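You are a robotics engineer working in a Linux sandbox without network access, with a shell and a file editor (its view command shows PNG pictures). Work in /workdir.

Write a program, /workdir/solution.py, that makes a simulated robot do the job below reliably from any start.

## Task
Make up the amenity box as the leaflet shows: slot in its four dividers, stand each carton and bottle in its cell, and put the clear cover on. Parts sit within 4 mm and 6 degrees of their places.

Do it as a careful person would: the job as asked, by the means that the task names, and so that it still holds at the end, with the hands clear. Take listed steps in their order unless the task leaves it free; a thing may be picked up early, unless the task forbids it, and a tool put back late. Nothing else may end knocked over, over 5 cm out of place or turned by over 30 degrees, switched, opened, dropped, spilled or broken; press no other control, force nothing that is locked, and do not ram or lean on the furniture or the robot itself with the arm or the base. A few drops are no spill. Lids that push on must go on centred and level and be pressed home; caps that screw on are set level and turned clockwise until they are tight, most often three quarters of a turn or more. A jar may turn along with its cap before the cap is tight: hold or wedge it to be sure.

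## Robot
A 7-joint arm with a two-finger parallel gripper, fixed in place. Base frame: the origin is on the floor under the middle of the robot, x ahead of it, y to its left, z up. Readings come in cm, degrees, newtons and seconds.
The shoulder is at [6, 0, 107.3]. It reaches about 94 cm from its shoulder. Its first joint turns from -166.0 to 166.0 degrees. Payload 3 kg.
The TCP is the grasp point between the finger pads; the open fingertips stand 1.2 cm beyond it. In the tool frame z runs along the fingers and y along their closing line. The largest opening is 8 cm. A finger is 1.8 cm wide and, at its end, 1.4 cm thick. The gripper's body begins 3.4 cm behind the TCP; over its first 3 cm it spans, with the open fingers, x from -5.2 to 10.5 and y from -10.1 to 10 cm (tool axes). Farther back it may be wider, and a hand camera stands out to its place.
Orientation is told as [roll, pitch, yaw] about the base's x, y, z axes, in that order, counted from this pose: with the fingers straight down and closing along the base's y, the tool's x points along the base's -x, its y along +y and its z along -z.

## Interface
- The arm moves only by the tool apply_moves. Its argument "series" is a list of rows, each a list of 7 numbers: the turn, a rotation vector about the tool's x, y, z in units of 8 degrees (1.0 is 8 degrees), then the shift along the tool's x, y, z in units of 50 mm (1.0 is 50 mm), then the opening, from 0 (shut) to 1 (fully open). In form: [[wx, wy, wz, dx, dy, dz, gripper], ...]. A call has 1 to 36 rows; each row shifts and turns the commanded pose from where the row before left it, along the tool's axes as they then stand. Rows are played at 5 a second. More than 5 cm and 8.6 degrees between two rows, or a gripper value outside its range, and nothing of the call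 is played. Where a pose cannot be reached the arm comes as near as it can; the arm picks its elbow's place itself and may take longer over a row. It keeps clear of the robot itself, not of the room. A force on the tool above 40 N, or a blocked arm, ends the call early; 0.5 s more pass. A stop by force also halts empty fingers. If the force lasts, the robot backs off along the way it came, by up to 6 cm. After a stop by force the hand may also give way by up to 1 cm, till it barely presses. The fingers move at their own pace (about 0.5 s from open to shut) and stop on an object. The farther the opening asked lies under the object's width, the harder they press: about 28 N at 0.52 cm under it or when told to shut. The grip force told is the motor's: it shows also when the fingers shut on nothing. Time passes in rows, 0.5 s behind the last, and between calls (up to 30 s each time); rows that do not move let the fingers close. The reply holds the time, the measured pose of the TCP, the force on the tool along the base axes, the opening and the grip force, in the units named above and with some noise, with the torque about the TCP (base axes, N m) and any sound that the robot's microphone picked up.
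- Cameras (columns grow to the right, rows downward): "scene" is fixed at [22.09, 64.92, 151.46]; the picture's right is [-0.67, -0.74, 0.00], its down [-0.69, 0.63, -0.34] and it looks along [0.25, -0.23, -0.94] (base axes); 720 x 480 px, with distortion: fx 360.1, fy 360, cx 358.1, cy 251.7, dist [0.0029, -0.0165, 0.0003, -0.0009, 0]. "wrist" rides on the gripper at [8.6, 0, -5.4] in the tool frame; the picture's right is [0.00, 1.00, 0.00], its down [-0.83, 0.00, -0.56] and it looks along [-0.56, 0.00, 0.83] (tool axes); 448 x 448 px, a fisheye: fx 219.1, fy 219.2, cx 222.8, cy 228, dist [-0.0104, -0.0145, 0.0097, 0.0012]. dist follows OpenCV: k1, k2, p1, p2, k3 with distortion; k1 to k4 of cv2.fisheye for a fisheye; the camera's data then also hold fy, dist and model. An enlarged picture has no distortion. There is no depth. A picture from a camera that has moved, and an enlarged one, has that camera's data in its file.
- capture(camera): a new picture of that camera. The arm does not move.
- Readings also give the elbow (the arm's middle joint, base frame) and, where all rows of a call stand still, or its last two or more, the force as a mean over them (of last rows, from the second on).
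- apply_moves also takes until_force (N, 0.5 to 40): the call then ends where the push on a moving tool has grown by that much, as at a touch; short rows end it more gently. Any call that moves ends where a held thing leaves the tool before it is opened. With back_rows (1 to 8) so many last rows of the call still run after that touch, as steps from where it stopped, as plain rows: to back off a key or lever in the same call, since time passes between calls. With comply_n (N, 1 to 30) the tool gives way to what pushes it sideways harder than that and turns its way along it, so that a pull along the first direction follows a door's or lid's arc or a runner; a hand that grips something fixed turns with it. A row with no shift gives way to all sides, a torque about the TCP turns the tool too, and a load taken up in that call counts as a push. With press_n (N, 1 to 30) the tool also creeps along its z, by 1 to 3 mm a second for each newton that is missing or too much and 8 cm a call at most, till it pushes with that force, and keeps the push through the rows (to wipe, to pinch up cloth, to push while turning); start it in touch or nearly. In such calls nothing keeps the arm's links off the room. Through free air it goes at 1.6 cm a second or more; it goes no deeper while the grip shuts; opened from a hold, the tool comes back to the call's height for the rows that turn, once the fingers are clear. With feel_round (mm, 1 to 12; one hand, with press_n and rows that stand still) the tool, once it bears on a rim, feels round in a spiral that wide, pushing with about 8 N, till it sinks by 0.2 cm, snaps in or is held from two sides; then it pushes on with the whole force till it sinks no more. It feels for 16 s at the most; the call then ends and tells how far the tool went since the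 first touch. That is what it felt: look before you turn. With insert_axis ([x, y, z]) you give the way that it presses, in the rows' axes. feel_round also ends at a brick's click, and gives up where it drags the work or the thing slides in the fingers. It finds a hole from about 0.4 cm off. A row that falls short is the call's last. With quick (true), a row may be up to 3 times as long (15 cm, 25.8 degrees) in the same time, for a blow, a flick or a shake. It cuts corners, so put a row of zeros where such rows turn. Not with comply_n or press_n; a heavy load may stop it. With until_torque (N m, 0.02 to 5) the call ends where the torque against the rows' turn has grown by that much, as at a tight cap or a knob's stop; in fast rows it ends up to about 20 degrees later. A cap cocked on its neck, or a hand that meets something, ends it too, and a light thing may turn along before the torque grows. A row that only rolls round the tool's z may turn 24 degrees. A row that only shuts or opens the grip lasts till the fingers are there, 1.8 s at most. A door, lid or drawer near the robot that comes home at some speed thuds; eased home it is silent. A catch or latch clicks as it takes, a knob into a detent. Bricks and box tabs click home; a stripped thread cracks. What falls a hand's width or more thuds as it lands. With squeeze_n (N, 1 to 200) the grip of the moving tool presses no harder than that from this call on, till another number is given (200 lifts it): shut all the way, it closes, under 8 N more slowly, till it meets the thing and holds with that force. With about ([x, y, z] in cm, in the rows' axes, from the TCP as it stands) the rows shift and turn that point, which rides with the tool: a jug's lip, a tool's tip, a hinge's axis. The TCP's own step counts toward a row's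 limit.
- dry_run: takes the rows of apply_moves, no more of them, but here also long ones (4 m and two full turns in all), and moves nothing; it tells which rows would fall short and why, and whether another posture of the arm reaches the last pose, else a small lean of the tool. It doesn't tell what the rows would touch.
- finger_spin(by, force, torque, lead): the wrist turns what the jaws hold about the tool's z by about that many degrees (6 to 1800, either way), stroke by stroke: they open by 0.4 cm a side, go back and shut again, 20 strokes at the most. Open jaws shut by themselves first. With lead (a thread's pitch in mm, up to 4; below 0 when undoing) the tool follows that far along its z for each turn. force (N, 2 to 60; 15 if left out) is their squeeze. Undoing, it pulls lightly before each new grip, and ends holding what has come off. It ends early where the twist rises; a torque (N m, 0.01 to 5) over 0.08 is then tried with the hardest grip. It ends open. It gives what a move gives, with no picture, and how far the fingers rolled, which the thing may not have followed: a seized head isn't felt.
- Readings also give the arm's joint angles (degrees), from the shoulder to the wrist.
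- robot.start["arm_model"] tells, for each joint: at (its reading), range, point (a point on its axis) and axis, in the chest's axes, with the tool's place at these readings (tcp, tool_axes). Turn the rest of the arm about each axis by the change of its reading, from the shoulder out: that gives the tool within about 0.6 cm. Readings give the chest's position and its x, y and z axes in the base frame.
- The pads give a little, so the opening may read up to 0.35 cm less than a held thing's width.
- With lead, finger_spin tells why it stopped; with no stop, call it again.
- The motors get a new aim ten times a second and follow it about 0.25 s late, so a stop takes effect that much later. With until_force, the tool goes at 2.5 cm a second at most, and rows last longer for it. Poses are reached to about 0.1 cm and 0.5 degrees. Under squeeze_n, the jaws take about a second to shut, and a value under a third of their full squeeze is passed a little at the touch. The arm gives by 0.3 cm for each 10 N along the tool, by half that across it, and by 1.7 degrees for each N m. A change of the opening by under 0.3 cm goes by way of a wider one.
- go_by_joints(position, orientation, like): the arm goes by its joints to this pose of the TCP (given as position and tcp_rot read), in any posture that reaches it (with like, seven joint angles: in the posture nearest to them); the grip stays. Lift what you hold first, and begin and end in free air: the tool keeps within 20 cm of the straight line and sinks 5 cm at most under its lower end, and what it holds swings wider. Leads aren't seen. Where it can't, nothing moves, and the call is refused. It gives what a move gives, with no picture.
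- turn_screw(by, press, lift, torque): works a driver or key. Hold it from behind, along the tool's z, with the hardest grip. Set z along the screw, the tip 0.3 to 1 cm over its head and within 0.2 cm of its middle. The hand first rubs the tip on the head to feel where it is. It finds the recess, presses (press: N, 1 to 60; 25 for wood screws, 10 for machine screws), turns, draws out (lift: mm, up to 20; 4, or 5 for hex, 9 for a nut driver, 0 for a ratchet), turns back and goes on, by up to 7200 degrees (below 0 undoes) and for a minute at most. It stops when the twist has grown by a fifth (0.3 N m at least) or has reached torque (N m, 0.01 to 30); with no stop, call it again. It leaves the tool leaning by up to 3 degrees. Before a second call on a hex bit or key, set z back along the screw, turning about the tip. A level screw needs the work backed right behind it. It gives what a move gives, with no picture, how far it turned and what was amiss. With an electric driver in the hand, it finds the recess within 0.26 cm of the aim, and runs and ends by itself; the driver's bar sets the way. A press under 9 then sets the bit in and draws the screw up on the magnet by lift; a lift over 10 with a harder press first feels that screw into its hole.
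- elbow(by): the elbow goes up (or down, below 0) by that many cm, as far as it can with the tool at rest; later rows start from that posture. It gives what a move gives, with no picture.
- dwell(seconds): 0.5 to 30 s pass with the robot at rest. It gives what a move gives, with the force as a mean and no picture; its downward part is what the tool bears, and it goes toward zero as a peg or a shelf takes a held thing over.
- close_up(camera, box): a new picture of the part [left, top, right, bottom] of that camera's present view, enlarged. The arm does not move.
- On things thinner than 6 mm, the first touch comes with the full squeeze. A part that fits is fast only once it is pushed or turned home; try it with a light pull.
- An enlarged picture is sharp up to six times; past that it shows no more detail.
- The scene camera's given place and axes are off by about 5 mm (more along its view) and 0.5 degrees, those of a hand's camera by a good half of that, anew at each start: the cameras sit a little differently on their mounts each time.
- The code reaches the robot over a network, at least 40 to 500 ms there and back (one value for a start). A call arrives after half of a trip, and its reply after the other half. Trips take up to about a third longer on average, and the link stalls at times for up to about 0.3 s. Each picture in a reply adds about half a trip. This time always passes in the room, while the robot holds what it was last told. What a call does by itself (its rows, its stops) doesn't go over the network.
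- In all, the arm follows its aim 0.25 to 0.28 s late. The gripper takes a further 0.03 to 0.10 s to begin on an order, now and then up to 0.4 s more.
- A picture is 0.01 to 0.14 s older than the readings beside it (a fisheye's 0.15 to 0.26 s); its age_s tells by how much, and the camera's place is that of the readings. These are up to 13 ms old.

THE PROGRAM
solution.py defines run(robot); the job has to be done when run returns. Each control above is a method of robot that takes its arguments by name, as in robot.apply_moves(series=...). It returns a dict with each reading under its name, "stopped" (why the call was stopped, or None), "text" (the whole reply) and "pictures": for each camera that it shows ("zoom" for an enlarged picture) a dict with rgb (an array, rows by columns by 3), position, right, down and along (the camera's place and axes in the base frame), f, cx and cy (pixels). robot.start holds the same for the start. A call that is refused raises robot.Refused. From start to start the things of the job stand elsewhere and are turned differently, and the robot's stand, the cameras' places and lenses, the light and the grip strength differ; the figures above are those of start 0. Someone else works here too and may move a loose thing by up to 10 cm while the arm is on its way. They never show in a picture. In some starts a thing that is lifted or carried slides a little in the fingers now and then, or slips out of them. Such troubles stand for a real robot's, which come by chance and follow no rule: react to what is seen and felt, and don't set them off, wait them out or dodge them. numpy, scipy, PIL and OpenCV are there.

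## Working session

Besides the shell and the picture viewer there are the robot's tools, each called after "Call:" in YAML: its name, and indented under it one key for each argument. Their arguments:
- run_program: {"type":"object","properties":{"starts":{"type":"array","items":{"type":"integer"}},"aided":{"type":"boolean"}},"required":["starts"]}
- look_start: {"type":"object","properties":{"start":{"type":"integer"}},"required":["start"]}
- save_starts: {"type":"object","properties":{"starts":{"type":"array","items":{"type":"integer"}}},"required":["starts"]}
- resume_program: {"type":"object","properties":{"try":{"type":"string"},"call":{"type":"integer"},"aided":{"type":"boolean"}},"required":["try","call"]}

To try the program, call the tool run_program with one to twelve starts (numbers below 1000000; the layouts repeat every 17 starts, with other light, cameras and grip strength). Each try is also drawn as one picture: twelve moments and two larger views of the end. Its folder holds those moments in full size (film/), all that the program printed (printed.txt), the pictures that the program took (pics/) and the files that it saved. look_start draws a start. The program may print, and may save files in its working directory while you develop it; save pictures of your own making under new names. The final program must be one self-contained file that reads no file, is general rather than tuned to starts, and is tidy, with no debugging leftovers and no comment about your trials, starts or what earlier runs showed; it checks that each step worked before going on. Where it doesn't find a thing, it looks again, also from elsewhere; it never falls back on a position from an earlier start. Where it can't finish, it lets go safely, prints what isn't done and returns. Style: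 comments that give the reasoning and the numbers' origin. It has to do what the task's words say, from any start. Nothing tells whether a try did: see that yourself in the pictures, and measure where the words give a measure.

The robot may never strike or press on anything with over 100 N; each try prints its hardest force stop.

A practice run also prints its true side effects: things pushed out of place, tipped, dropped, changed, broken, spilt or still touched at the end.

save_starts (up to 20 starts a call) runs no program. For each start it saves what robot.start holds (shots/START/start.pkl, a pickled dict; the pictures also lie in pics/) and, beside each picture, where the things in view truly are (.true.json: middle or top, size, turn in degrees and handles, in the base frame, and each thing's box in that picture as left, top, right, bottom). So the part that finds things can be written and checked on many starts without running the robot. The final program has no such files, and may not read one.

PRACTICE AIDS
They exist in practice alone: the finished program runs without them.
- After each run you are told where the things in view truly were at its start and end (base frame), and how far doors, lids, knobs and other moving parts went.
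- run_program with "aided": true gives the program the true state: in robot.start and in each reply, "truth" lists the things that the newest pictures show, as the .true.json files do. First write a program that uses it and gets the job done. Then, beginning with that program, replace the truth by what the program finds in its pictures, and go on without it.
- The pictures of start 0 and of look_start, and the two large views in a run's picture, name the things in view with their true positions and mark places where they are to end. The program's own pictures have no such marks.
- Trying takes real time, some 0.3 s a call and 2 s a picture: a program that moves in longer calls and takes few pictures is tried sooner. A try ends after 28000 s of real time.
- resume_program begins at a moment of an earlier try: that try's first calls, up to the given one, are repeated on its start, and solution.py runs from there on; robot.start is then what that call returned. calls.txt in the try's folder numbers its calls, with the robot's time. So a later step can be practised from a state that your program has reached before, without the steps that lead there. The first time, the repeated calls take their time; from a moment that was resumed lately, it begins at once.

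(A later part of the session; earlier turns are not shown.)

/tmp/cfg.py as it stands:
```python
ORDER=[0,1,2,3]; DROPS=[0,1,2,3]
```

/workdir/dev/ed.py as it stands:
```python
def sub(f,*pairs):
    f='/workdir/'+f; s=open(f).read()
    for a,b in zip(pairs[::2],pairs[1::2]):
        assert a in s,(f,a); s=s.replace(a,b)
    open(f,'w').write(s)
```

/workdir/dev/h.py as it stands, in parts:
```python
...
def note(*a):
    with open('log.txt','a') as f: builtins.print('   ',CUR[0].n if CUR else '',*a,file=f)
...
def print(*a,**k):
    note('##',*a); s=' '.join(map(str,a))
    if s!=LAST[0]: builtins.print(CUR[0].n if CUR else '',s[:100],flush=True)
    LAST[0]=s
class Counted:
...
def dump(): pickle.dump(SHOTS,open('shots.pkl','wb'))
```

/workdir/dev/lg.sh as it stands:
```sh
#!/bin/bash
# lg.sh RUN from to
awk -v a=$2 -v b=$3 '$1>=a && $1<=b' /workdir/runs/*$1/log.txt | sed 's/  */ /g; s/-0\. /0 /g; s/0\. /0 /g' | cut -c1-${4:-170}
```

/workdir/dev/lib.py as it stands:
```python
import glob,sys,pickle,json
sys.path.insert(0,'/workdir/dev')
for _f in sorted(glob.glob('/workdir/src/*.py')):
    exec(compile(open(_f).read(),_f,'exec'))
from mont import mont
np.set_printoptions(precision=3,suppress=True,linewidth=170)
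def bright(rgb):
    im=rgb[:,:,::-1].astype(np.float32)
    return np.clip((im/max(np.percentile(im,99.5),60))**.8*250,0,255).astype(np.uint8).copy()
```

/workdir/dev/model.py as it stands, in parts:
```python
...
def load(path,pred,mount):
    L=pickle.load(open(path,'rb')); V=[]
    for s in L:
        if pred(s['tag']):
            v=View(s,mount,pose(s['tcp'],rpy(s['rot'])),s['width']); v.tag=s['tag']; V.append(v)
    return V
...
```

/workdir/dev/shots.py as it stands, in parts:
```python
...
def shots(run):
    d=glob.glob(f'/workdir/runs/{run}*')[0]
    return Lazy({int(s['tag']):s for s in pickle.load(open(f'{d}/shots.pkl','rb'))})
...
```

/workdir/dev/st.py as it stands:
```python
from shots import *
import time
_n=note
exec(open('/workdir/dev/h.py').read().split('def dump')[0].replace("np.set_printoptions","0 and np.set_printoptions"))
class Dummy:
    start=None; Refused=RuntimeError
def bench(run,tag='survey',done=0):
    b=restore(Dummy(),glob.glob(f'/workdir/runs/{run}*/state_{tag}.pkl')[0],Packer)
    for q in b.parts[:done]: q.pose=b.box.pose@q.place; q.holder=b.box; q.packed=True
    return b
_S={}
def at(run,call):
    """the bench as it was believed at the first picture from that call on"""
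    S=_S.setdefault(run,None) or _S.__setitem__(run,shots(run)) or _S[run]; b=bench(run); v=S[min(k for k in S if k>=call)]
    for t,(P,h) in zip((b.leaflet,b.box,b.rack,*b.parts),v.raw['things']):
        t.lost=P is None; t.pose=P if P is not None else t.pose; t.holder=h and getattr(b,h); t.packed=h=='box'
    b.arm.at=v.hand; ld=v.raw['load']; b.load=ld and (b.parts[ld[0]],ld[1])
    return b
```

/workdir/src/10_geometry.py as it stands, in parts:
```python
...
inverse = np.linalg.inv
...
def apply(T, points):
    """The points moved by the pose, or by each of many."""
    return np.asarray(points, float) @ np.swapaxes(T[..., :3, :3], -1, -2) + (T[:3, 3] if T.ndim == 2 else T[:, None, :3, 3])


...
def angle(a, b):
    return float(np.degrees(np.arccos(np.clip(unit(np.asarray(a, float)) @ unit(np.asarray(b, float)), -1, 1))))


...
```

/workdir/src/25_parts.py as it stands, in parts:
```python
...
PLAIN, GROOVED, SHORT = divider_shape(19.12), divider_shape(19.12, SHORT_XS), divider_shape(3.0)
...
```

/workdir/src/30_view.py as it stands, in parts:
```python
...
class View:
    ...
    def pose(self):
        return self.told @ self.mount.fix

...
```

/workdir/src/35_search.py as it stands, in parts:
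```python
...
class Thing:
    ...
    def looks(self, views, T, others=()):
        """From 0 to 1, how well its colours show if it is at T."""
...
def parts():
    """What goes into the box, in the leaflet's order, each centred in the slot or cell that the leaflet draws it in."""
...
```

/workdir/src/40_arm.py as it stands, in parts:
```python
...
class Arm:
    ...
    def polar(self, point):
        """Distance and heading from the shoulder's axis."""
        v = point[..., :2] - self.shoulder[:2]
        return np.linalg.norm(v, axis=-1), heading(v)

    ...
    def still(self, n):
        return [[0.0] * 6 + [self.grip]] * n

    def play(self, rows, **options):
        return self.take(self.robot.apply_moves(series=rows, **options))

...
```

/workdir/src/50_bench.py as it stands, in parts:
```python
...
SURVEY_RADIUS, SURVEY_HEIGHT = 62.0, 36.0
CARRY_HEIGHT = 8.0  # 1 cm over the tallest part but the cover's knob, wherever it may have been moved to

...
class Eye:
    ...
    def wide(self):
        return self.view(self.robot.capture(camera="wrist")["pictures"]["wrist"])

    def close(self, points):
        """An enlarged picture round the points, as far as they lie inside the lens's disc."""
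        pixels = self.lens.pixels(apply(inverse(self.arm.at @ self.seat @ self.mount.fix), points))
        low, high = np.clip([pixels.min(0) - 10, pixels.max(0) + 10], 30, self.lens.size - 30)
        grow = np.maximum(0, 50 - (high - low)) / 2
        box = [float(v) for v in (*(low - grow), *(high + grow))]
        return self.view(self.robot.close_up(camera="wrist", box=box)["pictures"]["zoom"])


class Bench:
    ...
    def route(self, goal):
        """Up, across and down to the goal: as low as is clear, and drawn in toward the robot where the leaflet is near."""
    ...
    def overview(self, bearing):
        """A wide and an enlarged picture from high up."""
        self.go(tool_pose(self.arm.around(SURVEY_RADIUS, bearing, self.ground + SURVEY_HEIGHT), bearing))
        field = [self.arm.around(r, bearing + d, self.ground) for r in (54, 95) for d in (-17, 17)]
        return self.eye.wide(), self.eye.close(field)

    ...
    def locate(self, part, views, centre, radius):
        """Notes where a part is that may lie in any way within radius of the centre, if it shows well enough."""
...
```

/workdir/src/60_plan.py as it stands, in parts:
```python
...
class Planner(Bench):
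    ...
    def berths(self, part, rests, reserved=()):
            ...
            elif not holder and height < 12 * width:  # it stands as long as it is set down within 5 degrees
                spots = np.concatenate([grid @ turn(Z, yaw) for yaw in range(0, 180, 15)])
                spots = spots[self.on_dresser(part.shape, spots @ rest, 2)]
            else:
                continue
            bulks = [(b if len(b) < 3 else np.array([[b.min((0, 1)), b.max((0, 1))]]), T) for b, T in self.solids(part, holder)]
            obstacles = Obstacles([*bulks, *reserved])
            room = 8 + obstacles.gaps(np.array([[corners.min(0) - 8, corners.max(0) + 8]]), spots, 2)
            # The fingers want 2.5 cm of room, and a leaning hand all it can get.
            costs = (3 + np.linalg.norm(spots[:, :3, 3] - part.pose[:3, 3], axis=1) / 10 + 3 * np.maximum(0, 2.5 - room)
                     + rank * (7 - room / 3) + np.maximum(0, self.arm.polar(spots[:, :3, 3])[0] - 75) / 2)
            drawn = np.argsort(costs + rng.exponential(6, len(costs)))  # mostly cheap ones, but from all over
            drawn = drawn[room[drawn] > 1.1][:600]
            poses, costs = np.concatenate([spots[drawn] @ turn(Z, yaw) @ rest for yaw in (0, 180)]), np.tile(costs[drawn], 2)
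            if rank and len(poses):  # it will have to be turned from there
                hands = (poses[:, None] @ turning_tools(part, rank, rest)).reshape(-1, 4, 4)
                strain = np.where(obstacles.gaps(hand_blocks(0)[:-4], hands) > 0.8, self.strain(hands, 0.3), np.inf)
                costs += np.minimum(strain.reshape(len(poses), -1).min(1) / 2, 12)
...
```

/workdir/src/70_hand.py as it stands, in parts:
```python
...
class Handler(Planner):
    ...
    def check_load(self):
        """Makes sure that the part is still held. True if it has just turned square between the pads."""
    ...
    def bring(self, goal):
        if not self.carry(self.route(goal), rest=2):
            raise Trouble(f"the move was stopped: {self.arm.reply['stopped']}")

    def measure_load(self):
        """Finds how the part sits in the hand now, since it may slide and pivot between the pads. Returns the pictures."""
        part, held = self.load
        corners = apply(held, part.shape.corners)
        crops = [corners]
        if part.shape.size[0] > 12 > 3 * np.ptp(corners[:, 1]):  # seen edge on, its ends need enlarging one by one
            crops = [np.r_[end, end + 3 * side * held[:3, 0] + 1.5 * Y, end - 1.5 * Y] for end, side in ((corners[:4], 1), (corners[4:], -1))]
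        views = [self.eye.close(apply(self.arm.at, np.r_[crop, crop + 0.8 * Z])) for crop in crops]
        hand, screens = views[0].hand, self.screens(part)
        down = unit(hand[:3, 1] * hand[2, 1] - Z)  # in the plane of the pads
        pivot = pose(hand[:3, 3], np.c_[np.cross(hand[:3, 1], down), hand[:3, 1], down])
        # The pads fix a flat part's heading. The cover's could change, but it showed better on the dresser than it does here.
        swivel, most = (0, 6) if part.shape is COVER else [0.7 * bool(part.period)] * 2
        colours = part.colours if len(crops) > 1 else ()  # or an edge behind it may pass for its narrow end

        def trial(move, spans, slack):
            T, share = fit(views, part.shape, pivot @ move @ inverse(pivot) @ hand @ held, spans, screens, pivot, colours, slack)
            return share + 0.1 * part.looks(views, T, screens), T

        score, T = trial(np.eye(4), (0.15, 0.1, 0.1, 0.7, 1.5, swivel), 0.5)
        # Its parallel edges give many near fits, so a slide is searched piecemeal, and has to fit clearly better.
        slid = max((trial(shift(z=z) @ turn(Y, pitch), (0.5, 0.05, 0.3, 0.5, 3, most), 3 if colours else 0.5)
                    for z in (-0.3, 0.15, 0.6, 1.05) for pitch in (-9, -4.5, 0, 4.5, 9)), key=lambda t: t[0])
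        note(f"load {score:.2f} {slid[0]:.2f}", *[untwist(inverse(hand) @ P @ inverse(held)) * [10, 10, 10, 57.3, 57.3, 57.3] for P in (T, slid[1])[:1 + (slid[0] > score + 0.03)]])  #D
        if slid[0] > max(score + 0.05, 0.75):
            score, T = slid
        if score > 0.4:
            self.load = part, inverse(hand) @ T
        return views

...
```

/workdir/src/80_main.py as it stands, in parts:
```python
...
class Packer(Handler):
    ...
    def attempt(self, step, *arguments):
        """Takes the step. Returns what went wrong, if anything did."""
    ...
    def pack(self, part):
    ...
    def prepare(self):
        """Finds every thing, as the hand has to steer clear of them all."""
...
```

View /workdir/dev/a.png

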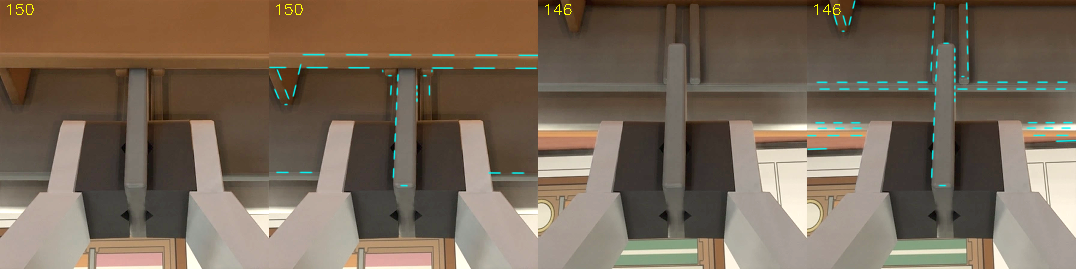

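```bash
cd /workdir; python3 - <<'P'
import sys; sys.path.insert(0,'dev')
from ed import sub
sub('src/70_hand.py','''            return share + 0.1 * part.looks(views, T, screens), T
''','''            moved = np.linalg.norm(apply(T, part.shape.middle) - apply(hand @ held, part.shape.middle))
            return share + 0.1 * part.looks(views, T, screens) - 0.12 * moved, T
''',
'''        # Its parallel edges give many near fits, so a slide is searched piecemeal, and has to fit clearly better.
''','''        # Its parallel edges give many near fits, so a slide is searched piecemeal. It has to fit clearly better,
        # and the more so the longer it is: false fits 1 cm along the line of sight gain up to 0.12.
''',
"if slid[0] > max(score + 0.05, 0.75):","if slid[0] > max(score + 0.03, 0.68):")
sub('src/50_bench.py','''        """An enlarged picture round the points, as far as they lie inside the lens's disc."""
        pixels = self.lens.pixels(apply(inverse(self.arm.at @ self.seat @ self.mount.fix), points))
''','''        """An enlarged picture of the space between the points, as far as it shows inside the lens's disc."""
        points = np.asarray(points)
        points = np.linspace(points[:, None], points[None], 12).reshape(-1, 3)
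        pixels = self.lens.pixels(apply(inverse(self.arm.at @ self.seat @ self.mount.fix), points))
        if (shown := pixels[:, 1] < self.lens.centre[1] + BODY_ROW * self.lens.focal[1]).any():
            pixels = pixels[shown]
''',
'''CARRY_HEIGHT = 8.0''','''BODY_ROW = 0.4  # the hand's body hides all that lies more than this many radians under the camera's axis
CARRY_HEIGHT = 8.0''')
sub('src/60_plan.py','''            # The fingers want 2.5 cm of room, and a leaning hand all it can get.
            costs = (3 + np.linalg.norm(''','''            # The fingers want 2.5 cm of room, and a leaning hand all it can get. A clip has to be hit to 1 mm.
            costs = (3 + 4 * bool(holder) + np.linalg.norm(''')
P
cat > /tmp/q.py <<'P'
import sys; sys.path.insert(0,'/workdir/dev')
from shots import *
import cv2
S=shots('032_start106'); v=S[min(S)]; print(v.model,v.centre,v.focal)
im=v.rgb.copy(); r=int(v.centre[1]+0.4*v.focal[1]); im[r]=(0,255,255); cv2.imwrite('/workdir/dev/a.png',im[...,::-1])
P
python3 /tmp/q.py
cat > dev/e14.py <<'P'
# injected slips: each part of DROPS is let go once in mid carry, as a natural slip would do
def run(robot):
    R=np.random.default_rng(int(robot.start['pictures']['scene']['f']*1000)+SEED)
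    b=Packer(Counted(robot)); arm=b.arm; todo=[b.parts[k] for k in DROPS]; bring=b.bring
    def slipping(goal):
        p=b.load[0]
        if p in todo:
            todo.remove(p); rows=[r for r,_ in arm.rows(b.route(goal),3)][:32]; k=R.integers(1,len(rows)+1)
            rows=rows[:k+1]; g=(arm.opening+1.0)/8
            for r in rows[-2:]: r[6]=g
            arm.play(rows); arm.play(arm.still(1)); arm.play(arm.still(3)); note('INJECTED',k,arm.opening); b.check_load()
        bring(goal)
    b.bring=slipping
    try:
        b.prepare()
        for k in ORDER:
            p=b.parts[k]
            if not b.pack(p):
                print('FAILED',p.name)
                if b.load: b.attempt(b.unload)
                if p.lost: b.attempt(b.search,p)
        b.overview(arm.polar(b.box.pose[:3,3])[1])
    except Trouble as e:
        print('TROUBLE',e); b.eye.wide()
    finally: dump()
P
echo "ORDER=[0,1,2,3]; DROPS=[0,1,2,3]; SEED=0" > /tmp/cfg.py; dev/build.sh dev/h.py /tmp/cfg.py dev/e14.py
```

```text
fisheye [222.8 228. ] [219.1 219.2]
```

View /workdir/dev/a.png

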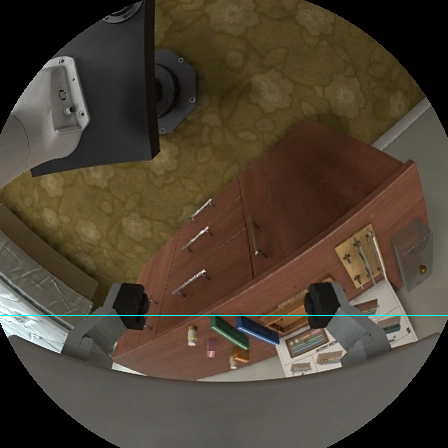

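```bash
cd /workdir; python3 - <<'P'
import sys; sys.path.insert(0,'dev')
from ed import sub
sub('src/50_bench.py','''        pixels = self.lens.pixels(apply(inverse(self.arm.at @ self.seat @ self.mount.fix), points))
        if (shown := pixels[:, 1] < self.lens.centre[1] + BODY_ROW * self.lens.focal[1]).any():
            pixels = pixels[shown]
''','''        points = apply(inverse(self.arm.at @ self.seat @ self.mount.fix), points)
        shown = points[:, 1] < 0.9 * points[:, 2]  # the hand's body hides all from 40 degrees under the camera's axis
        pixels = self.lens.pixels(points[shown] if shown.any() else points)
''',
'''BODY_ROW = 0.4  # the hand's body hides all that lies more than this many radians under the camera's axis
''','')
P
dev/build.sh dev/h.py /tmp/cfg.py dev/e14.py
```

```text
(no output)
```

Call:
run_program:
  starts: [120,122,125,127,131,135]
  aided: true

```text
start 120: the program ran to its end; ended at 1047 s after 470 calls; force stops 0; side effects: none; picture: runs/033_start120/film.png
truly, at the start (base frame, cm): amenity box middle [50.1, 48.4, 81.7], turned -32.0 degrees; plain long divider middle [34.3, 65.2, 82.2], turned 47.0 degrees; grooved long divider middle [37.0, 62.8, 82.2], turned 47.0 degrees; short divider middle [36.1, 56.8, 82.2], turned 47.0 degrees; short divider middle [42.8, 64.2, 82.2], turned 47.0 degrees; dental kit carton middle [89.4, 36.5, 82.0], turned -43.0 degrees; dental kit carton middle [66.2, 32.5, 82.0], turned 50.0 degrees; shower cap carton middle [87.9, 28.5, 82.3], turned -171.0 degrees; sewing kit carton middle [73.9, 30.9, 82.3], turned 27.0 degrees; lotion bottle middle [76.2, 21.8, 82.9], turned -40.0 degrees; lotion bottle middle [74.8, 13.7, 82.9], turned -19.0 degrees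; clear cover middle [25.8, 70.9, 84.4], turned 42.0 degrees
truly, at the end (base frame, cm): amenity box middle [50.2, 48.4, 81.7], turned -32.0 degrees; plain long divider middle [51.1, 49.9, 82.8], turned -32.0 degrees; grooved long divider middle [49.7, 47.7, 82.8], turned -32.0 degrees; short divider middle [45.8, 48.3, 82.8], turned 58.0 degrees; short divider middle [51.4, 44.7, 82.8], turned 58.0 degrees; dental kit carton middle [89.4, 36.5, 82.0], turned -43.0 degrees; dental kit carton middle [66.2, 32.5, 82.0], turned 50.0 degrees; shower cap carton middle [87.9, 28.5, 82.3], turned -171.0 degrees; sewing kit carton middle [73.9, 30.9, 82.3], turned 27.0 degrees; lotion bottle middle [76.2, 21.8, 82.9], turned -40.0 degrees; lotion bottle middle [74.8, 13.7, 82.9], turned -19.0 degrees; clear cover middle [85.2, 13.4, 84.4], turned -90.0 degrees; leaflet middle [66.0, 64.2, 94.3], turned -46.0 degrees; divider rack middle [36.1, 63.5, 80.8], turned -33.0 degrees
truly, parts that move: top amenity cupboard drawer slides from 0 (shut) to 308 (open) mm: 0 at the start, 0 to 0 on the way, 0 at the end; left amenity cupboard door turns from 0 (shut) to 108 (open) degrees: 0 at the start, 0 to 0 on the way, 0 at the end
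42 Setback: the plain long divider slipped out of the fingers
94 Setback: the grooved long divider slipped out of the fingers
111 Setback: the jaws did not shut on the grooved long divider
268 Setback: the left short divider is no longer where it was
312 Setback: the left short divider slipped out of the fingers
385 Setback: the right short divider slipped out of the fingers

start 122: the program ran to its end; ended at 1211 s after 545 calls; force stops 1, the hardest at 40 N; side effects: none; picture: runs/033_start122/film.png
truly, at the start (base frame, cm): amenity box middle [43.4, 56.6, 81.7], turned 166.0 degrees; plain long divider middle [28.3, 73.5, 82.2], turned 45.0 degrees; grooved long divider middle [30.9, 71.0, 82.2], turned 45.0 degrees; short divider middle [29.7, 65.1, 82.2], turned 45.0 degrees; short divider middle [36.8, 72.1, 82.2], turned 45.0 degrees; dental kit carton middle [56.8, 43.1, 82.0], turned 36.0 degrees; dental kit carton middle [59.5, 26.3, 82.0], turned 137.0 degrees; shower cap carton middle [73.5, 22.5, 82.3], turned 66.0 degrees; sewing kit carton middle [74.6, 46.1, 82.3], turned -59.0 degrees; lotion bottle middle [80.4, 27.8, 82.9], turned -36.0 degrees; lotion bottle middle [61.8, 31.0, 82.9], turned -106.0 degrees; clear cover middle [21.5, 79.4, 84.4], turned 43.0 degrees
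truly, at the end (base frame, cm): amenity box middle [43.5, 56.6, 81.7], turned 165.0 degrees; plain long divider middle [43.0, 54.9, 82.8], turned 165.0 degrees; grooved long divider middle [43.6, 57.4, 82.8], turned 165.0 degrees; short divider middle [47.6, 58.0, 82.8], turned -104.0 degrees; short divider middle [41.1, 59.7, 82.8], turned -105.0 degrees; dental kit carton middle [56.8, 43.1, 82.0], turned 36.0 degrees; dental kit carton middle [59.5, 26.3, 82.0], turned 137.0 degrees; shower cap carton middle [73.5, 22.5, 82.3], turned 66.0 degrees; sewing kit carton middle [74.6, 46.1, 82.3], turned -59.0 degrees; lotion bottle middle [80.4, 27.8, 82.9], turned -36.0 degrees; lotion bottle middle [61.8, 31.0, 82.9], turned -106.0 degrees; clear cover middle [21.5, 79.4, 84.4], turned 43.0 degrees; leaflet middle [57.0, 73.6, 94.3], turned -44.0 degrees; divider rack middle [31.1, 70.8, 80.8], turned -44.0 degrees
truly, parts that move: top amenity cupboard drawer slides from 0 (shut) to 308 (open) mm: 0 at the start, 0 to 0 on the way, 0 at the end; left amenity cupboard door turns from 0 (shut) to 108 (open) degrees: 0 at the start, 0 to 0 on the way, 0 at the end; right amenity cupboard door turns from 0 (shut) to 108 (open) degrees: 0 at the start, 0 to 0 on the way, 0 at the end
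42 Setback: the plain long divider slipped out of the fingers
103 Setback: the grooved long divider slipped out of the fingers
157 Setback: the arm ended 1.4 cm and 1 degrees from its aim
158 Setback: the arm ended 1.3 cm and 1 degrees from its aim
168 Setback: the arm ended 1.2 cm and 1 degrees from its aim
169 Setback: the arm ended 1.3 cm and 1 degrees from its aim
303 Setback: the left short divider slipped out of the fingers
321 Setback: the jaws did not shut on the left short divider
340 Setback: the left short divider slipped out of the fingers
402 Setback: the right short divider is no longer where it was
415 Setback: the hand touched something on its way to the right short divider
437 Setback: the right short divider slipped out of the fingers

start 125: the program ran to its end; ended at 1711 s after 808 calls; force stops 0; side effects: none; picture: runs/033_start125/film.png
truly, at the start (base frame, cm): amenity box middle [51.9, 54.9, 81.7], turned -124.0 degrees; plain long divider middle [37.9, 69.9, 82.2], turned 43.0 degrees; grooved long divider middle [40.4, 67.2, 82.2], turned 43.0 degrees; short divider middle [39.0, 61.3, 82.2], turned 43.0 degrees; short divider middle [46.3, 68.2, 82.2], turned 43.0 degrees; dental kit carton middle [60.4, 40.7, 82.0], turned -99.0 degrees; dental kit carton middle [78.4, 44.5, 82.0], turned -45.0 degrees; shower cap carton middle [75.4, 33.5, 82.3], turned -167.0 degrees; sewing kit carton middle [78.4, 26.5, 82.3], turned -115.0 degrees; lotion bottle middle [65.6, 27.3, 82.9], turned -157.0 degrees; lotion bottle middle [68.6, 35.9, 82.9], turned -32.0 degrees; clear cover middle [25.8, 78.7, 84.4], turned 39.0 degrees
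truly, at the end (base frame, cm): amenity box middle [52.6, 54.4, 81.7], turned -121.0 degrees; plain long divider middle [46.6, 60.8, 80.2], turned 55.0 degrees; grooved long divider middle [50.9, 55.1, 82.4], turned -124.0 degrees; short divider middle [52.7, 59.0, 83.8], turned 159.0 degrees; short divider middle [49.4, 53.8, 84.4], turned 152.0 degrees; dental kit carton middle [60.4, 40.7, 82.0], turned -99.0 degrees; dental kit carton middle [78.4, 44.5, 82.0], turned -45.0 degrees; shower cap carton middle [75.4, 33.5, 82.3], turned -167.0 degrees; sewing kit carton middle [78.4, 26.5, 82.3], turned -115.0 degrees; lotion bottle middle [65.6, 27.3, 82.9], turned -157.0 degrees; lotion bottle middle [68.6, 35.9, 82.9], turned -32.0 degrees; clear cover middle [25.8, 78.7, 84.4], turned 39.0 degrees; leaflet middle [65.6, 72.2, 94.3], turned -44.0 degrees; divider rack middle [40.2, 67.3, 80.8], turned -47.0 degrees
truly, parts that move: top amenity cupboard drawer slides from 0 (shut) to 308 (open) mm: 0 at the start, 0 to 0 on the way, 0 at the end; left amenity cupboard door turns from 0 (shut) to 108 (open) degrees: 0 at the start, 0 to 0 on the way, 0 at the end; right amenity cupboard door turns from 0 (shut) to 108 (open) degrees: 0 at the start, 0 to 0 on the way, 0 at the end
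42 Setback: the plain long divider slipped out of the fingers
52 Setback: the plain long divider is no longer where it was
74 Setback: the grooved long divider slipped out of the fingers
77 Setback: the plain long divider is no longer where it was
94 Setback: the jaws did not shut on the plain long divider
121 Setback: the plain long divider is no longer where it was
138 Setback: the jaws did not shut on the plain long divider
155 FAILED plain long divider
171 Setback: there is no way to take hold of the grooved long divider
195 FAILED grooved long divider
216 Setback: the left short divider slipped out of the fingers
226 Setback: the left short divider is no longer where it was
309 Setback: the left short divider does not sit in its place
414 FAILED left short divider
435 Setback: the right short divider slipped out of the fingers
518 Setback: the right short divider does not go into the box as it is held
560 Setback: the right short divider does not sit in its place
643 Setback: the right short divider does not go into the box as it is held
701 Setback: the right short divider does not sit in its place
797 FAILED right short divider

start 127: the program ran to its end; ended at 997 s after 410 calls; force stops 0; side effects: none; picture: runs/033_start127/film.png
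truly, at the start (base frame, cm): amenity box middle [48.3, 55.4, 81.7], turned -48.0 degrees; plain long divider middle [31.8, 70.0, 82.2], turned 45.0 degrees; grooved long divider middle [34.4, 67.4, 82.2], turned 45.0 degrees; short divider middle [33.2, 61.5, 82.2], turned 45.0 degrees; short divider middle [40.3, 68.6, 82.2], turned 45.0 degrees; dental kit carton middle [38.9, 47.6, 82.0], turned 134.0 degrees; dental kit carton middle [67.0, 42.7, 82.0], turned 63.0 degrees; shower cap carton middle [59.9, 26.7, 82.3], turned 153.0 degrees; sewing kit carton middle [81.5, 37.8, 82.3], turned -54.0 degrees; lotion bottle middle [72.8, 25.7, 82.9], turned -42.0 degrees; lotion bottle middle [53.2, 34.5, 82.9], turned -104.0 degrees; clear cover middle [22.7, 73.7, 84.4], turned 46.0 degrees; divider rack middle [34.3, 67.5, 80.8], turned -45.0 degrees
truly, at the end (base frame, cm): amenity box middle [47.5, 54.7, 81.7], turned -48.0 degrees; plain long divider middle [48.8, 55.8, 82.8], turned 132.0 degrees; grooved long divider middle [46.9, 54.1, 82.8], turned -48.0 degrees; short divider middle [43.2, 55.7, 82.8], turned 41.0 degrees; short divider middle [50.9, 65.1, 80.2], turned 179.0 degrees; dental kit carton middle [38.9, 47.6, 82.0], turned 134.0 degrees; dental kit carton middle [67.0, 42.7, 82.0], turned 63.0 degrees; shower cap carton middle [59.9, 26.7, 82.3], turned 153.0 degrees; sewing kit carton middle [81.5, 37.8, 82.3], turned -54.0 degrees; lotion bottle middle [72.8, 25.7, 82.9], turned -42.0 degrees; lotion bottle middle [53.2, 34.5, 82.9], turned -104.0 degrees; clear cover middle [22.7, 73.7, 84.4], turned 46.0 degrees; leaflet middle [56.0, 73.4, 94.3], turned -45.0 degrees; divider rack middle [34.2, 67.6, 80.8], turned -45.0 degrees
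truly, parts that move: top amenity cupboard drawer slides from 0 (shut) to 308 (open) mm: 0 at the start, 0 to 0 on the way, 0 at the end; left amenity cupboard door turns from 0 (shut) to 108 (open) degrees: 0 at the start, 0 to 0 on the way, 0 at the end; middle amenity cupboard drawer slides from 0 (shut) to 308 (open) mm: 0 at the start, 0 to 0 on the way, 0 at the end
52 Setback: the plain long divider slipped out of the fingers
161 Setback: the grooved long divider slipped out of the fingers
294 Setback: the left short divider slipped out of the fingers
331 Setback: the right short divider is no longer where it was
345 Setback: the hand touched something on its way to the right short divider
367 Setback: the right short divider slipped out of the fingers
375 Setback: there is no way to take hold of the right short divider
399 FAILED right short divider

start 131: the program ran to its end; ended at 1519 s after 662 calls; force stops 0; side effects: none; picture: runs/033_start131/film.png
truly, at the start (base frame, cm): amenity box middle [48.2, -43.3, 81.7], turned 76.0 degrees; plain long divider middle [66.2, -27.5, 82.2], turned -44.0 degrees; grooved long divider middle [63.7, -30.1, 82.2], turned -44.0 degrees; short divider middle [57.8, -29.1, 82.2], turned -44.0 degrees; short divider middle [65.0, -36.0, 82.2], turned -44.0 degrees; dental kit carton middle [38.5, -56.2, 82.0], turned -45.0 degrees; dental kit carton middle [32.4, -84.2, 82.0], turned -128.0 degrees; shower cap carton middle [16.9, -72.5, 82.3], turned -41.0 degrees; sewing kit carton middle [34.9, -64.5, 82.3], turned -84.0 degrees; lotion bottle middle [29.1, -75.0, 82.9], turned 67.0 degrees; lotion bottle middle [20.6, -57.9, 82.9], turned 84.0 degrees; clear cover middle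 [75.7, -24.4, 84.4], turned -47.0 degrees; divider rack middle [63.8, -30.0, 80.8], turned -134.0 degrees; leaflet middle [63.9, -58.2, 94.3], turned -135.0 degrees
truly, at the end (base frame, cm): amenity box middle [48.2, -43.3, 81.7], turned 76.0 degrees; plain long divider middle [46.5, -42.9, 82.8], turned 76.0 degrees; grooved long divider middle [49.0, -43.5, 82.8], turned 76.0 degrees; short divider middle [50.4, -44.7, 81.9], turned 76.0 degrees; short divider middle [51.2, -40.9, 82.8], turned -14.0 degrees; dental kit carton middle [38.5, -56.2, 82.0], turned -45.0 degrees; dental kit carton middle [32.4, -84.2, 82.0], turned -128.0 degrees; shower cap carton middle [16.9, -72.5, 82.3], turned -41.0 degrees; sewing kit carton middle [34.9, -64.5, 82.3], turned -84.0 degrees; lotion bottle middle [29.1, -75.0, 82.9], turned 67.0 degrees; lotion bottle middle [20.6, -57.9, 82.9], turned 84.0 degrees; clear cover middle [3.7, -79.2, 84.4], turned -135.0 degrees; leaflet middle [63.9, -58.2, 94.3], turned -135.0 degrees; divider rack middle [63.8, -30.0, 80.8], turned -133.0 degrees
truly, parts that move: top amenity cupboard drawer slides from 0 (shut) to 308 (open) mm: 0 at the start, 0 to 0 on the way, 0 at the end; left amenity cupboard door turns from 0 (shut) to 108 (open) degrees: 0 at the start, 0 to 0 on the way, 0 at the end; right amenity cupboard door turns from 0 (shut) to 108 (open) degrees: 0 at the start, 0 to 0 on the way, 0 at the end
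42 Setback: the plain long divider slipped out of the fingers
77 Setback: the plain long divider is nowhere to be seen
186 Setback: the grooved long divider slipped out of the fingers
321 Setback: the left short divider slipped out of the fingers
356 Setback: the left short divider is nowhere to be seen
392 Setback: the left short divider is no longer where it was
464 Setback: the left short divider is nowhere to be seen
534 Setback: the left short divider is no longer where it was
569 Setback: the left short divider is nowhere to be seen
569 FAILED left short divider
580 Setback: the right short divider is no longer where it was
623 Setback: the right short divider slipped out of the fingers

start 135: the program ran to its end; ended at 995 s after 411 calls; force stops 0; side effects: none; picture: runs/033_start135/film.png
truly, at the start (base frame, cm): amenity box middle [44.7, 59.2, 81.7], turned 135.0 degrees; plain long divider middle [23.1, 74.8, 82.2], turned 39.0 degrees; grooved long divider middle [25.4, 71.9, 82.2], turned 39.0 degrees; short divider middle [23.6, 66.2, 82.2], turned 39.0 degrees; short divider middle [31.4, 72.4, 82.2], turned 39.0 degrees; dental kit carton middle [37.7, 49.3, 82.0], turned 118.0 degrees; dental kit carton middle [55.6, 44.9, 82.0], turned 34.0 degrees; shower cap carton middle [72.8, 54.0, 82.3], turned 99.0 degrees; sewing kit carton middle [59.3, 34.0, 82.3], turned -3.0 degrees; lotion bottle middle [70.7, 39.4, 82.9], turned 90.0 degrees; lotion bottle middle [67.6, 31.2, 82.9], turned -180.0 degrees; clear cover middle [15.8, 82.2, 84.4], turned 49.0 degrees; divider rack middle [25.3, 72.0, 80.8], turned -51.0 degrees
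truly, at the end (base frame, cm): amenity box middle [44.9, 59.3, 81.7], turned 134.0 degrees; plain long divider middle [43.7, 58.0, 82.8], turned -46.0 degrees; grooved long divider middle [45.5, 59.9, 82.8], turned 134.0 degrees; short divider middle [38.8, 53.1, 80.2], turned 26.0 degrees; short divider middle [48.8, 67.2, 80.2], turned 2.0 degrees; dental kit carton middle [37.6, 49.3, 82.0], turned 118.0 degrees; dental kit carton middle [55.6, 44.9, 82.0], turned 34.0 degrees; shower cap carton middle [72.8, 54.0, 82.3], turned 99.0 degrees; sewing kit carton middle [59.3, 34.0, 82.3], turned -3.0 degrees; lotion bottle middle [70.7, 39.4, 82.9], turned 90.0 degrees; lotion bottle middle [67.6, 31.2, 82.9], turned -180.0 degrees; clear cover middle [15.8, 82.2, 84.4], turned 49.0 degrees; leaflet middle [54.7, 74.5, 94.3], turned -45.0 degrees; divider rack middle [25.3, 72.0, 80.8], turned -51.0 degrees
truly, parts that move: top amenity cupboard drawer slides from 0 (shut) to 308 (open) mm: 0 at the start, 0 to 0 on the way, 0 at the end; left amenity cupboard door turns from 0 (shut) to 108 (open) degrees: 0 at the start, 0 to 0 on the way, 0 at the end; right amenity cupboard door turns from 0 (shut) to 108 (open) degrees: 0 at the start, 0 to 0 on the way, 0 at the end
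42 Setback: the plain long divider slipped out of the fingers
162 Setback: the grooved long divider slipped out of the fingers
307 Setback: the left short divider slipped out of the fingers
317 Setback: the left short divider is no longer where it was
347 FAILED left short divider
368 Setback: the right short divider slipped out of the fingers
376 Setback: there is no way to take hold of the right short divider
400 FAILED right short divider
```

```bash
cd /workdir; dev/lg.sh 033_start125 38 172 140 | grep -v " sup \| locate "; python3 dev/shots.py 033_start125 4 0.55 46 48 52 59 77 88 121 135 2>&1 | tail -3
```

```text
 41 INJECTED 12 0.0
 41 SLIP plain long divider [50 57.5 8.1] 96.4
 42 ## Setback: the plain long divider slipped out of the fingers
 50 -> [46.3 60.9 1.4] [-0.1 -6.4 -7.7]
 50 MOVE plain long divider [-2.3 -0.4 -0.4] w0.8/2.0 [-9.5 -0.6] [-9.5 -0.6] None [0 -1. -1.]
 52 sight plain l 0.40 0.83 [-0.5 0 0 0 -0.1 -0.2]
 52 ## Setback: the plain long divider is no longer where it was
 60 -> [47.2 60.4 1.5] [0 4.9 -8.7]
 60 MOVE grooved long divider [0 0 2.9] w0.4/2.2 [0 0.] [0 0.] box [0 0 1.]
 63 sight rack 0.77 0.91 [-0.5 0.4 0 0 0 -0.1]
 64 sight grooved 0.82 0.66 [-0.3 0 0 0.5 0 0 ]
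 68 closed 0.33 of 0.40
 73 INJECTED 25 0.0
 73 SLIP grooved long divider [51.4 55.3 7.9] 181.2
 74 ## Setback: the grooved long divider slipped out of the fingers
 74 MOVE plain long divider [ 1.5 0 -0.1] w0.4/2.2 [29.5 -0.2] [0 0.] box [ 0 0 -1.]
 77 sight plain l 0.67 0.11 [ 3.1 4.8 2.7 0 0 -0.1]
 77 ## Setback: the plain long divider is no longer where it was
 85 -> [50.2 55.3 2.6] [ 1.2 -9.9 0 ]
 85 MOVE plain long divider [ 8.4 -1.4 1.6] w3.2/5.0 [ 0 -38.2] [0 45.] rack [1. 0 0.]
 87 sight plain l 0.86 0.95 [-1.8 -0.2 -0.4 0 0.1 0 ]
 90 reach [ 1.7 -0.1 2.3] [0.6 0.2 0.2]
 92 closed 3.68 of 3.20
 94 ## Setback: the jaws did not shut on the plain long divider
 102 -> [50.2 55.3 2.6] [1.1 9.9 0.1]
 102 MOVE plain long divider [7.5 1.4 1.6] w3.2/5.0 [ 0.8 -30.4] [0 53.] rack [ 1. 0 -0.]
 104 sight plain l 0.79 0.96 [-0.8 0.1 0.4 0 0 0 ]
 107 reach [1.1 0.2 3. ] [-0.1 0.5 -0.5]
 109 closed 3.71 of 3.20
 111 ## Setback: the jaws did not shut on the plain long divider
 119 -> [49.8 55.8 3.9] [ 1.2 4. -9.1]
 119 MOVE plain long divider [0 0 0.3] w0.4/2.2 [23.9 7.1] [ 0 -0.] None [ 0 0 -1.]
 121 sight plain l 0.60 0.02 [ 2.2 4.8 2.4 0 0 0 ]
 121 ## Setback: the plain long divider is no longer where it was
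 129 -> [50.4 55.2 2.6] [-1.2 9.9 -0.1]
 129 MOVE plain long divider [-7.5 1.4 1.6] w3.2/5.0 [ 0.9 -23.1] [ 0 60.] rack [-1. 0 -0.]
 131 sight plain l 0.86 0.96 [ 0.5 0.1 -0.6 0 0 0 ]
 134 reach [1. 0.2 2.6] [ 0.6 -0.6 0.3]
 136 closed 3.71 of 3.20
 138 ## Setback: the jaws did not shut on the plain long divider
 146 -> [50.6 55.1 2.6] [-1.2 9.9 -0.1]
 146 MOVE plain long divider [-7.5 1.4 1.6] w3.2/5.0 [ 0.9 -38.4] [0 45.] rack [-1. 0 0.]
 148 sight plain l 0.77 0.95 [ 0.5 0.1 -0.1 0 0 0 ]
 151 reach [ 1.7 -0.6 1.9] [0.2 0 0.4]
 153 closed 3.69 of 3.20
 155 ## Setback: the jaws did not shut on the plain long divider
 155 == plain long divider False 411.1
 155 ## FAILED plain long divider
 163 -> [50.8 55. 2.6] [-1.1 9.9 -0.2]
 171 -> [46.6 60.6 0.3] [0 10 -0.1]
 171 ## Setback: there is no way to take hold of the grooved long divider
```

View /workdir/dev/a.png

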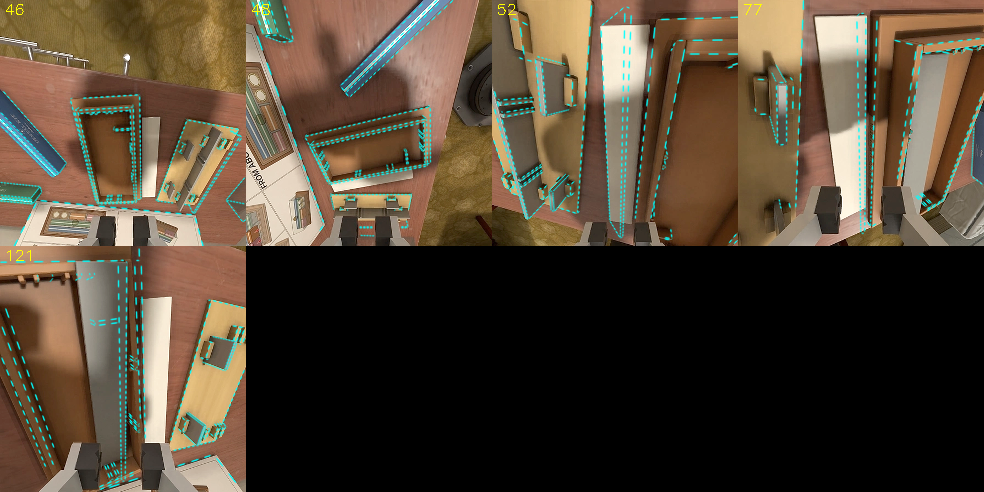

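```bash
cd /workdir; cat dev/t49.py; python3 - <<'P'
import pickle
S=pickle.load(open('/workdir/runs/033_start125/shots.pkl','rb'))
s=[x for x in S if x['tag']=='50'][0]
for t in s['truth']:
    if 'plain' in t['name']: print(t)
P
```

```text
from t31 import *
import lib
L=[]
lib.note=lambda *a:L.append(a)
import builtins
def go(name,b,p,V,c,r,tr):
    L.clear(); t0=time.time(); ok=b.locate(p,V,c,r)
    if not ok: builtins.print(name,p.name[:8],'NOT',L[0][0]); return
    T=p.pose; m=apply(T,p.shape.middle); x=min(tr,key=lambda x:np.linalg.norm(m-x['centre'])) if tr else None
    builtins.print(name,p.name[:8],L[0][0][-4:],L[1][1].astype(int),T[2,:3].round(2),x and ((m-x['centre']).round(1),x['tilt']),flush=True)
Bench.locate.__globals__['note']=lambda *a:L.append(a)
for run,b,k,p,V,tr in cases(RUNS[int(sys.argv[1])::4]):
    go(run[-2:],b,p,V,np.r_[apply(p.pose,p.shape.middle)[:2],b.ground],18,tr)
{'name': 'plain long divider', 'centre': [46.7, 60.7, 80.2], 'size': [19.1, 0.4, 3.2], 'yaw': 56.0, 'tilt': 90, 'foot_top_z': [80.0, 80.4]}
```

```bash
cd /workdir; cat > dev/t57.py <<'P'
# locate against the truth, on the looks of aided runs.  t57.py i/n runs...
from st import *
import st,os,re
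print=builtins.print
L=[]; Bench.locate.__globals__['note']=lambda *a:L.append(a)
NM={0:'plain',1:'grooved',2:'short',3:'short',4:'dental',5:'dental',6:'shower',7:'sewing',8:'lotion',9:'lotion',10:'cover'}
def cases(pats):
    for d in sorted(glob.glob('/workdir/runs/*/log.txt')):
        run=d.split('/')[-2]
        if any(a in run for a in pats):
            for l in open(d):
                if m:=re.match(r'\s+(\d+) locate (.{5,7}) ',l): yield run,int(m[1]),m[2].strip()
def load(run,c,name):
    b=at(run,c); S=st._S[run]; V=[S[k] for k in sorted(S) if k<=c][-4:]
    k=[i for i,p in enumerate(b.parts) if p.name.startswith(name)][0]; p=b.parts[k]
    tr=[t for v in V for t in v.raw['truth'] or () if NM[k] in t['name'] and all(q is p or q.lost or np.linalg.norm(apply(q.pose,q.shape.middle)-t['centre'])>1 for q in b.parts)]
    centre=np.mean([v.hand[:3,3]-7*v.hand[:3,0] for v in V],0); centre[2]=b.ground
    tr=sorted([t for t in tr if np.linalg.norm(t['centre']-centre)<20],key=lambda t:np.linalg.norm(t['centre']-centre))
    return b,p,V,centre,tr[0] if tr else None
def error(p,T,t):
    a=angle(T[:3,2],Z); tilts=[a,180-a]+[angle(T[:3,0],Z),180-angle(T[:3,0],Z)]*(p.shape is SHORT)
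    return np.linalg.norm(apply(T,p.shape.middle)-t['centre']),min(abs(x-t['tilt']) for x in tilts)
if __name__=='__main__':
    i,n=map(int,sys.argv[1].split('/')); tot=collections.Counter(); last=None
    for j,(run,c,name) in enumerate(cases(sys.argv[2:])):
        if j%n!=i: continue
        if run!=last: st._S.clear(); last=run
        b,p,V,centre,t=load(run,c,name); L.clear(); ok=b.locate(p,V,centre,18 if p.lost else 10)
        if not ok: r='missed' if t else 'absent'
        elif not t: r='ghost'
        else: d,a=error(p,p.pose,t); r='ok' if d<0.35 and a<8 else f'off'
        tot[r]+=1
        if r not in('ok','absent'): print(run[1:3],run[9:],c,name,r,*( [f'{d:.1f}cm {a:.0f}deg'] if r=='off' else []),L[0][0][-4:],int(max(L[1][1])) if len(L)>1 else '',t and (t['tilt'],t['foot_top_z']),flush=True)
    print(dict(tot))
P
cd dev; time ( (OMP_NUM_THREADS=1 python3 t57.py 0/2 033_start120 033_start122 033_start127 033_start131 033_start135 032 > /tmp/a.txt 2>&1 &) ; OMP_NUM_THREADS=1 python3 t57.py 1/2 033_start120 033_start122 033_start127 033_start131 033_start135 032 > /tmp/b.txt 2>&1; while pgrep -f t57.py >/dev/null; do sleep 2; done); sort /tmp/a.txt /tmp/b.txt
```

```text
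33 120 212 grooved off 0.6cm 0deg 0.58 136 (90, [80.6, 99.5])
33 122 236 grooved off 0.4cm 0deg 0.58 151 (90, [80.6, 99.7])
33 131 329 left sh missed 0.40 4 (110, [81.2, 82.7])
33 131 356 left sh missed 0.41 14 (110, [81.2, 82.7])
33 131 364 left sh missed 0.39 13 (110, [81.2, 82.7])
33 131 390 left sh off 0.5cm 1deg 0.48 25 (110, [81.2, 82.7])
33 131 400 left sh missed 0.40 8 (110, [81.2, 82.7])
33 131 437 left sh missed 0.41 5 (110, [81.2, 82.7])
33 131 464 left sh missed 0.38 10 (110, [81.2, 82.7])
33 131 472 left sh off 0.8cm 13deg 0.40 16 (110, [81.2, 82.7])
33 131 498 left sh missed 0.41 4 (110, [81.2, 82.7])
33 131 506 left sh missed 0.41 6 (110, [81.2, 82.7])
33 131 532 left sh missed 0.38 5 (110, [81.2, 82.7])
33 131 542 left sh missed 0.44 10 (110, [81.2, 82.7])
33 131 569 left sh off 0.5cm 2deg 0.50 24 (110, [81.2, 82.7])
33 131 577 left sh missed 0.43 6 (110, [81.2, 82.7])
33 131 588 right s off 0.4cm 10deg 0.64 36 (11, [80.6, 83.8])
{'ok': 41, 'off': 2, 'missed': 7}
{'ok': 42, 'off': 4, 'missed': 4}
real	5m28.841s
user	5m17.033s
sys	0m2.612s
```

```bash
cd /workdir; f(){ dev/lg.sh $1 $2 $3 130 | grep -v " sup \| load \| box 0\| rack 0"; }; echo 131; f 033_start131 40 100;  f 033_start131 318 400; echo 135; f 033_start135 305 400; echo 127; f 033_start127 325 380
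```

```text
131
 41 INJECTED 7 0.0
 41 SLIP plain long divider [ 58.9 -33.2 8.1] 100.6
 42 ## Setback: the plain long divider slipped out of the fingers
 50 locate plain l 0.38 [ 60.5 -32.1 0.7] [2. 6. 7.]
 77 locate plain l 0.33 [ 59.8 -34.1 1.8] [ 1. -9. 5.]
 77 ## Setback: the plain long divider is nowhere to be seen
 85 locate plain l 0.76 [ 60.4 -31. 2.5] [ 2. 10 1.]
 85 -> [ 60 -32.6 2.8] [ 2.4 -9.7 -0.7]
 85 MOVE plain long divider [ 1.5 -1.4 1.6] w3.2/4.4 [ 4.1 -31.1] [0 45.] rack [ 1. 0 0.]
 88 sight plain l 0.69 0.92 [ 3.7 0.9 -0.6 0 -0.1 0 ]
 91 reach [1.1 0.6 2.1] [ 0.1 0.4 -0.5]
 93 closed 3.08 of 3.20
 320 INJECTED 14 0.01
 320 SLIP left short divider [ 49.7 -47.5 8. ] 721.3
 321 ## Setback: the left short divider slipped out of the fingers
 329 locate left sh 0.38 [ 49.7 -45.2 3.9] [-3. -4. -9.]
 356 locate left sh 0.41 [ 49.4 -45. 3.1] [-2. -5. -8.]
 356 ## Setback: the left short divider is nowhere to be seen
 364 locate left sh 0.36 [ 50 -44.2 3.7] [-2. 4. -9.]
 390 locate left sh 0.55 [ 51. -43.1 1.7] [4. 9. 1.]
 390 -> [ 50.8 -44.8 2.3] [0 -9.3 -3.7]
 390 MOVE left short divider [0 -0.6 1.6] w3.2/5.0 [0 0.] [0 0.] None [0 -1. -0.]
 392 sight left sh 0.00 0.00 [ 0 0 0 0 0 0.]
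 392 ## Setback: the left short divider is no longer where it was
 400 locate left sh 0.39 [ 49.4 -45. 4. ] [ 3. 4. -8.]
135
 306 INJECTED 13 0.0
 306 SLIP left short divider [42.7 60.2 8. ] 644.5
 307 ## Setback: the left short divider slipped out of the fingers
 315 locate left sh 0.48 [38.1 54.5 0.2] [ 0 10 -0.]
 315 -> [38.8 53. 0.2] [ 0 10 -0.]
 315 MOVE left short divider [0 1.1 1.6] w3.2/5.0 [ 0 -0.] [0 -0.] None [0 1. 0.]
 317 sight left sh 0.00 0.00 [0 0 0 0 0 0.]
 317 ## Setback: the left short divider is no longer where it was
 325 locate left sh 0.52 [38.1 54.5 0.2] [ 0 10 -0.]
 325 -> [38.8 53. 0.2] [ 0 10 -0.]
 325 MOVE left short divider [0 1.1 1.6] w3.2/5.0 [ 0 -0.] [0 0.] None [0 1. 0.]
 327 sight left sh 0.00 0.00 [0 0 0 0 0 0.]
 327 ## Setback: the left short divider is no longer where it was
 335 locate left sh 0.56 [38.1 54.5 0.2] [ 0 -10 -0.]
 335 -> [38.8 53. 0.2] [ 0 -10 -0.]
 335 MOVE left short divider [ 0 -1.1 1.6] w3.2/5.0 [ 0 -0.] [0 0.] None [ 0 -1. 0.]
 337 sight left sh 0.00 0.00 [ 0 0 0 0 0 -0.]
 337 ## Setback: the left short divider is no longer where it was
 345 locate left sh 0.53 [39.5 51.6 0.2] [0 10 0.]
 345 -> [38.8 53. 0.2] [0 10 0.]
 345 MOVE left short divider [0 1.1 1.6] w3.2/5.0 [ 0 -0.] [ 0 -0.] None [0 1. 0.]
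 347 sight left sh 0.00 0.00 [ 0 0 0 0 0 0.]
 347 ## Setback: the left short divider is no longer where it was
 347 == left short divider False 779.2
 347 ## FAILED left short divider
 355 locate left sh 0.54 [39.5 51.6 0.2] [ 0 10 0.]
 355 -> [38.8 53. 0.2] [ 0 -10 -0.]
 355 MOVE right short divider [0 0 2.9] w0.4/2.2 [0 0.] [0 0.] box [0 0 1.]
 358 sight right s 0.88 0.75 [ 0.3 0.1 0 -0.1 0 -0.1]
 362 closed 0.35 of 0.40
 367 INJECTED 12 0.01
 367 SLIP right short divider [44.5 63.4 8. ] 822.0
 368 ## Setback: the right short divider slipped out of the fingers
 376 locate right s 0.59 [48.6 68.7 0.2] [0 10 0.]
 376 -> [48.7 67.1 0.2] [0 10 0.]
 376 ## Setback: there is no way to take hold of the right short divider
 384 locate right s 0.60 [48.7 65.5 0.2] [ 0 10 -0.]
 384 -> [48.7 67.1 0.3] [ 0 10 -0.]
 384 ## Setback: there is no way to take hold of the right short divider
 392 locate right s 0.62 [48.6 68.7 0.2] [0 10 0.]
 392 -> [48.7 67.1 0.3] [0 10 0.]
 392 ## Setback: there is no way to take hold of the right short divider
 400 locate right s 0.61 [48.6 68.7 0.2] [0 10 0.]
 400 -> [48.7 67.1 0.2] [ 0 -10 -0.]
 400 ## Setback: there is no way to take hold of the right short divider
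 400 == right short divider False 952.6
 400 ## FAILED right short divider
127
 328 look_in 0.76 0.58 [ 0.2 -0.5 0 -1.1 0 0.2] [0.3 0.5 0.1]
 328 == left short divider True 704.5
 328 MOVE right short divider [0 0 2.9] w0.4/2.2 [0 0.] [0 -0.] box [ 0 0 1.]
 331 sight right s 0.40 0.18 [-0.2 -0.1 0 -0.3 0 0.5]
 331 ## Setback: the right short divider is no longer where it was
 339 locate right s 0.59 [42.7 72.6 0.8] [ 0 -10 -0.]
 339 -> [43.4 71.2 0.8] [ 0 -10 -0.2]
 339 MOVE right short divider [ 0.9 -1.3 1.6] w3.2/4.4 [ 0.9 -9.8] [ 0 -10.] None [ 0 -1. 0.]
 342 sight right s 0.87 0.74 [ 0.1 0 -0.2 0 -0.2 0 ]
 344 reach [-1. 0.5 -8.3] [-0.3 -0.1 1. ]
 345 ## Setback: the hand touched something on its way to the right short divider
 353 locate right s 0.59 [44.2 69.8 0.7] [ 0 10 0.]
 353 -> [43.4 71.2 0.8] [ 0.1 -10 -0.2]
 353 MOVE right short divider [-0.9 -1.4 1.6] w3.2/5.0 [ 1.1 -29.7] [ 0 -30.] None [ 0 -1. 0.]
 356 sight right s 0.87 0.78 [ 0.9 0 -0.3 0 0 0 ]
 359 reach [1.2 0.5 3. ] [-0.6 0.1 1.1]
 361 closed 3.12 of 3.20
 366 INJECTED 8 0.0
 366 SLIP right short divider [48. 62.2 8.3] 808.8
 367 ## Setback: the right short divider slipped out of the fingers
 375 locate right s 0.61 [50.9 63.4 0.2] [ 0 10 0.]
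 375 -> [50.9 65. 0.2] [ 0 -10 -0.]
 375 ## Setback: there is no way to take hold of the right short divider
```

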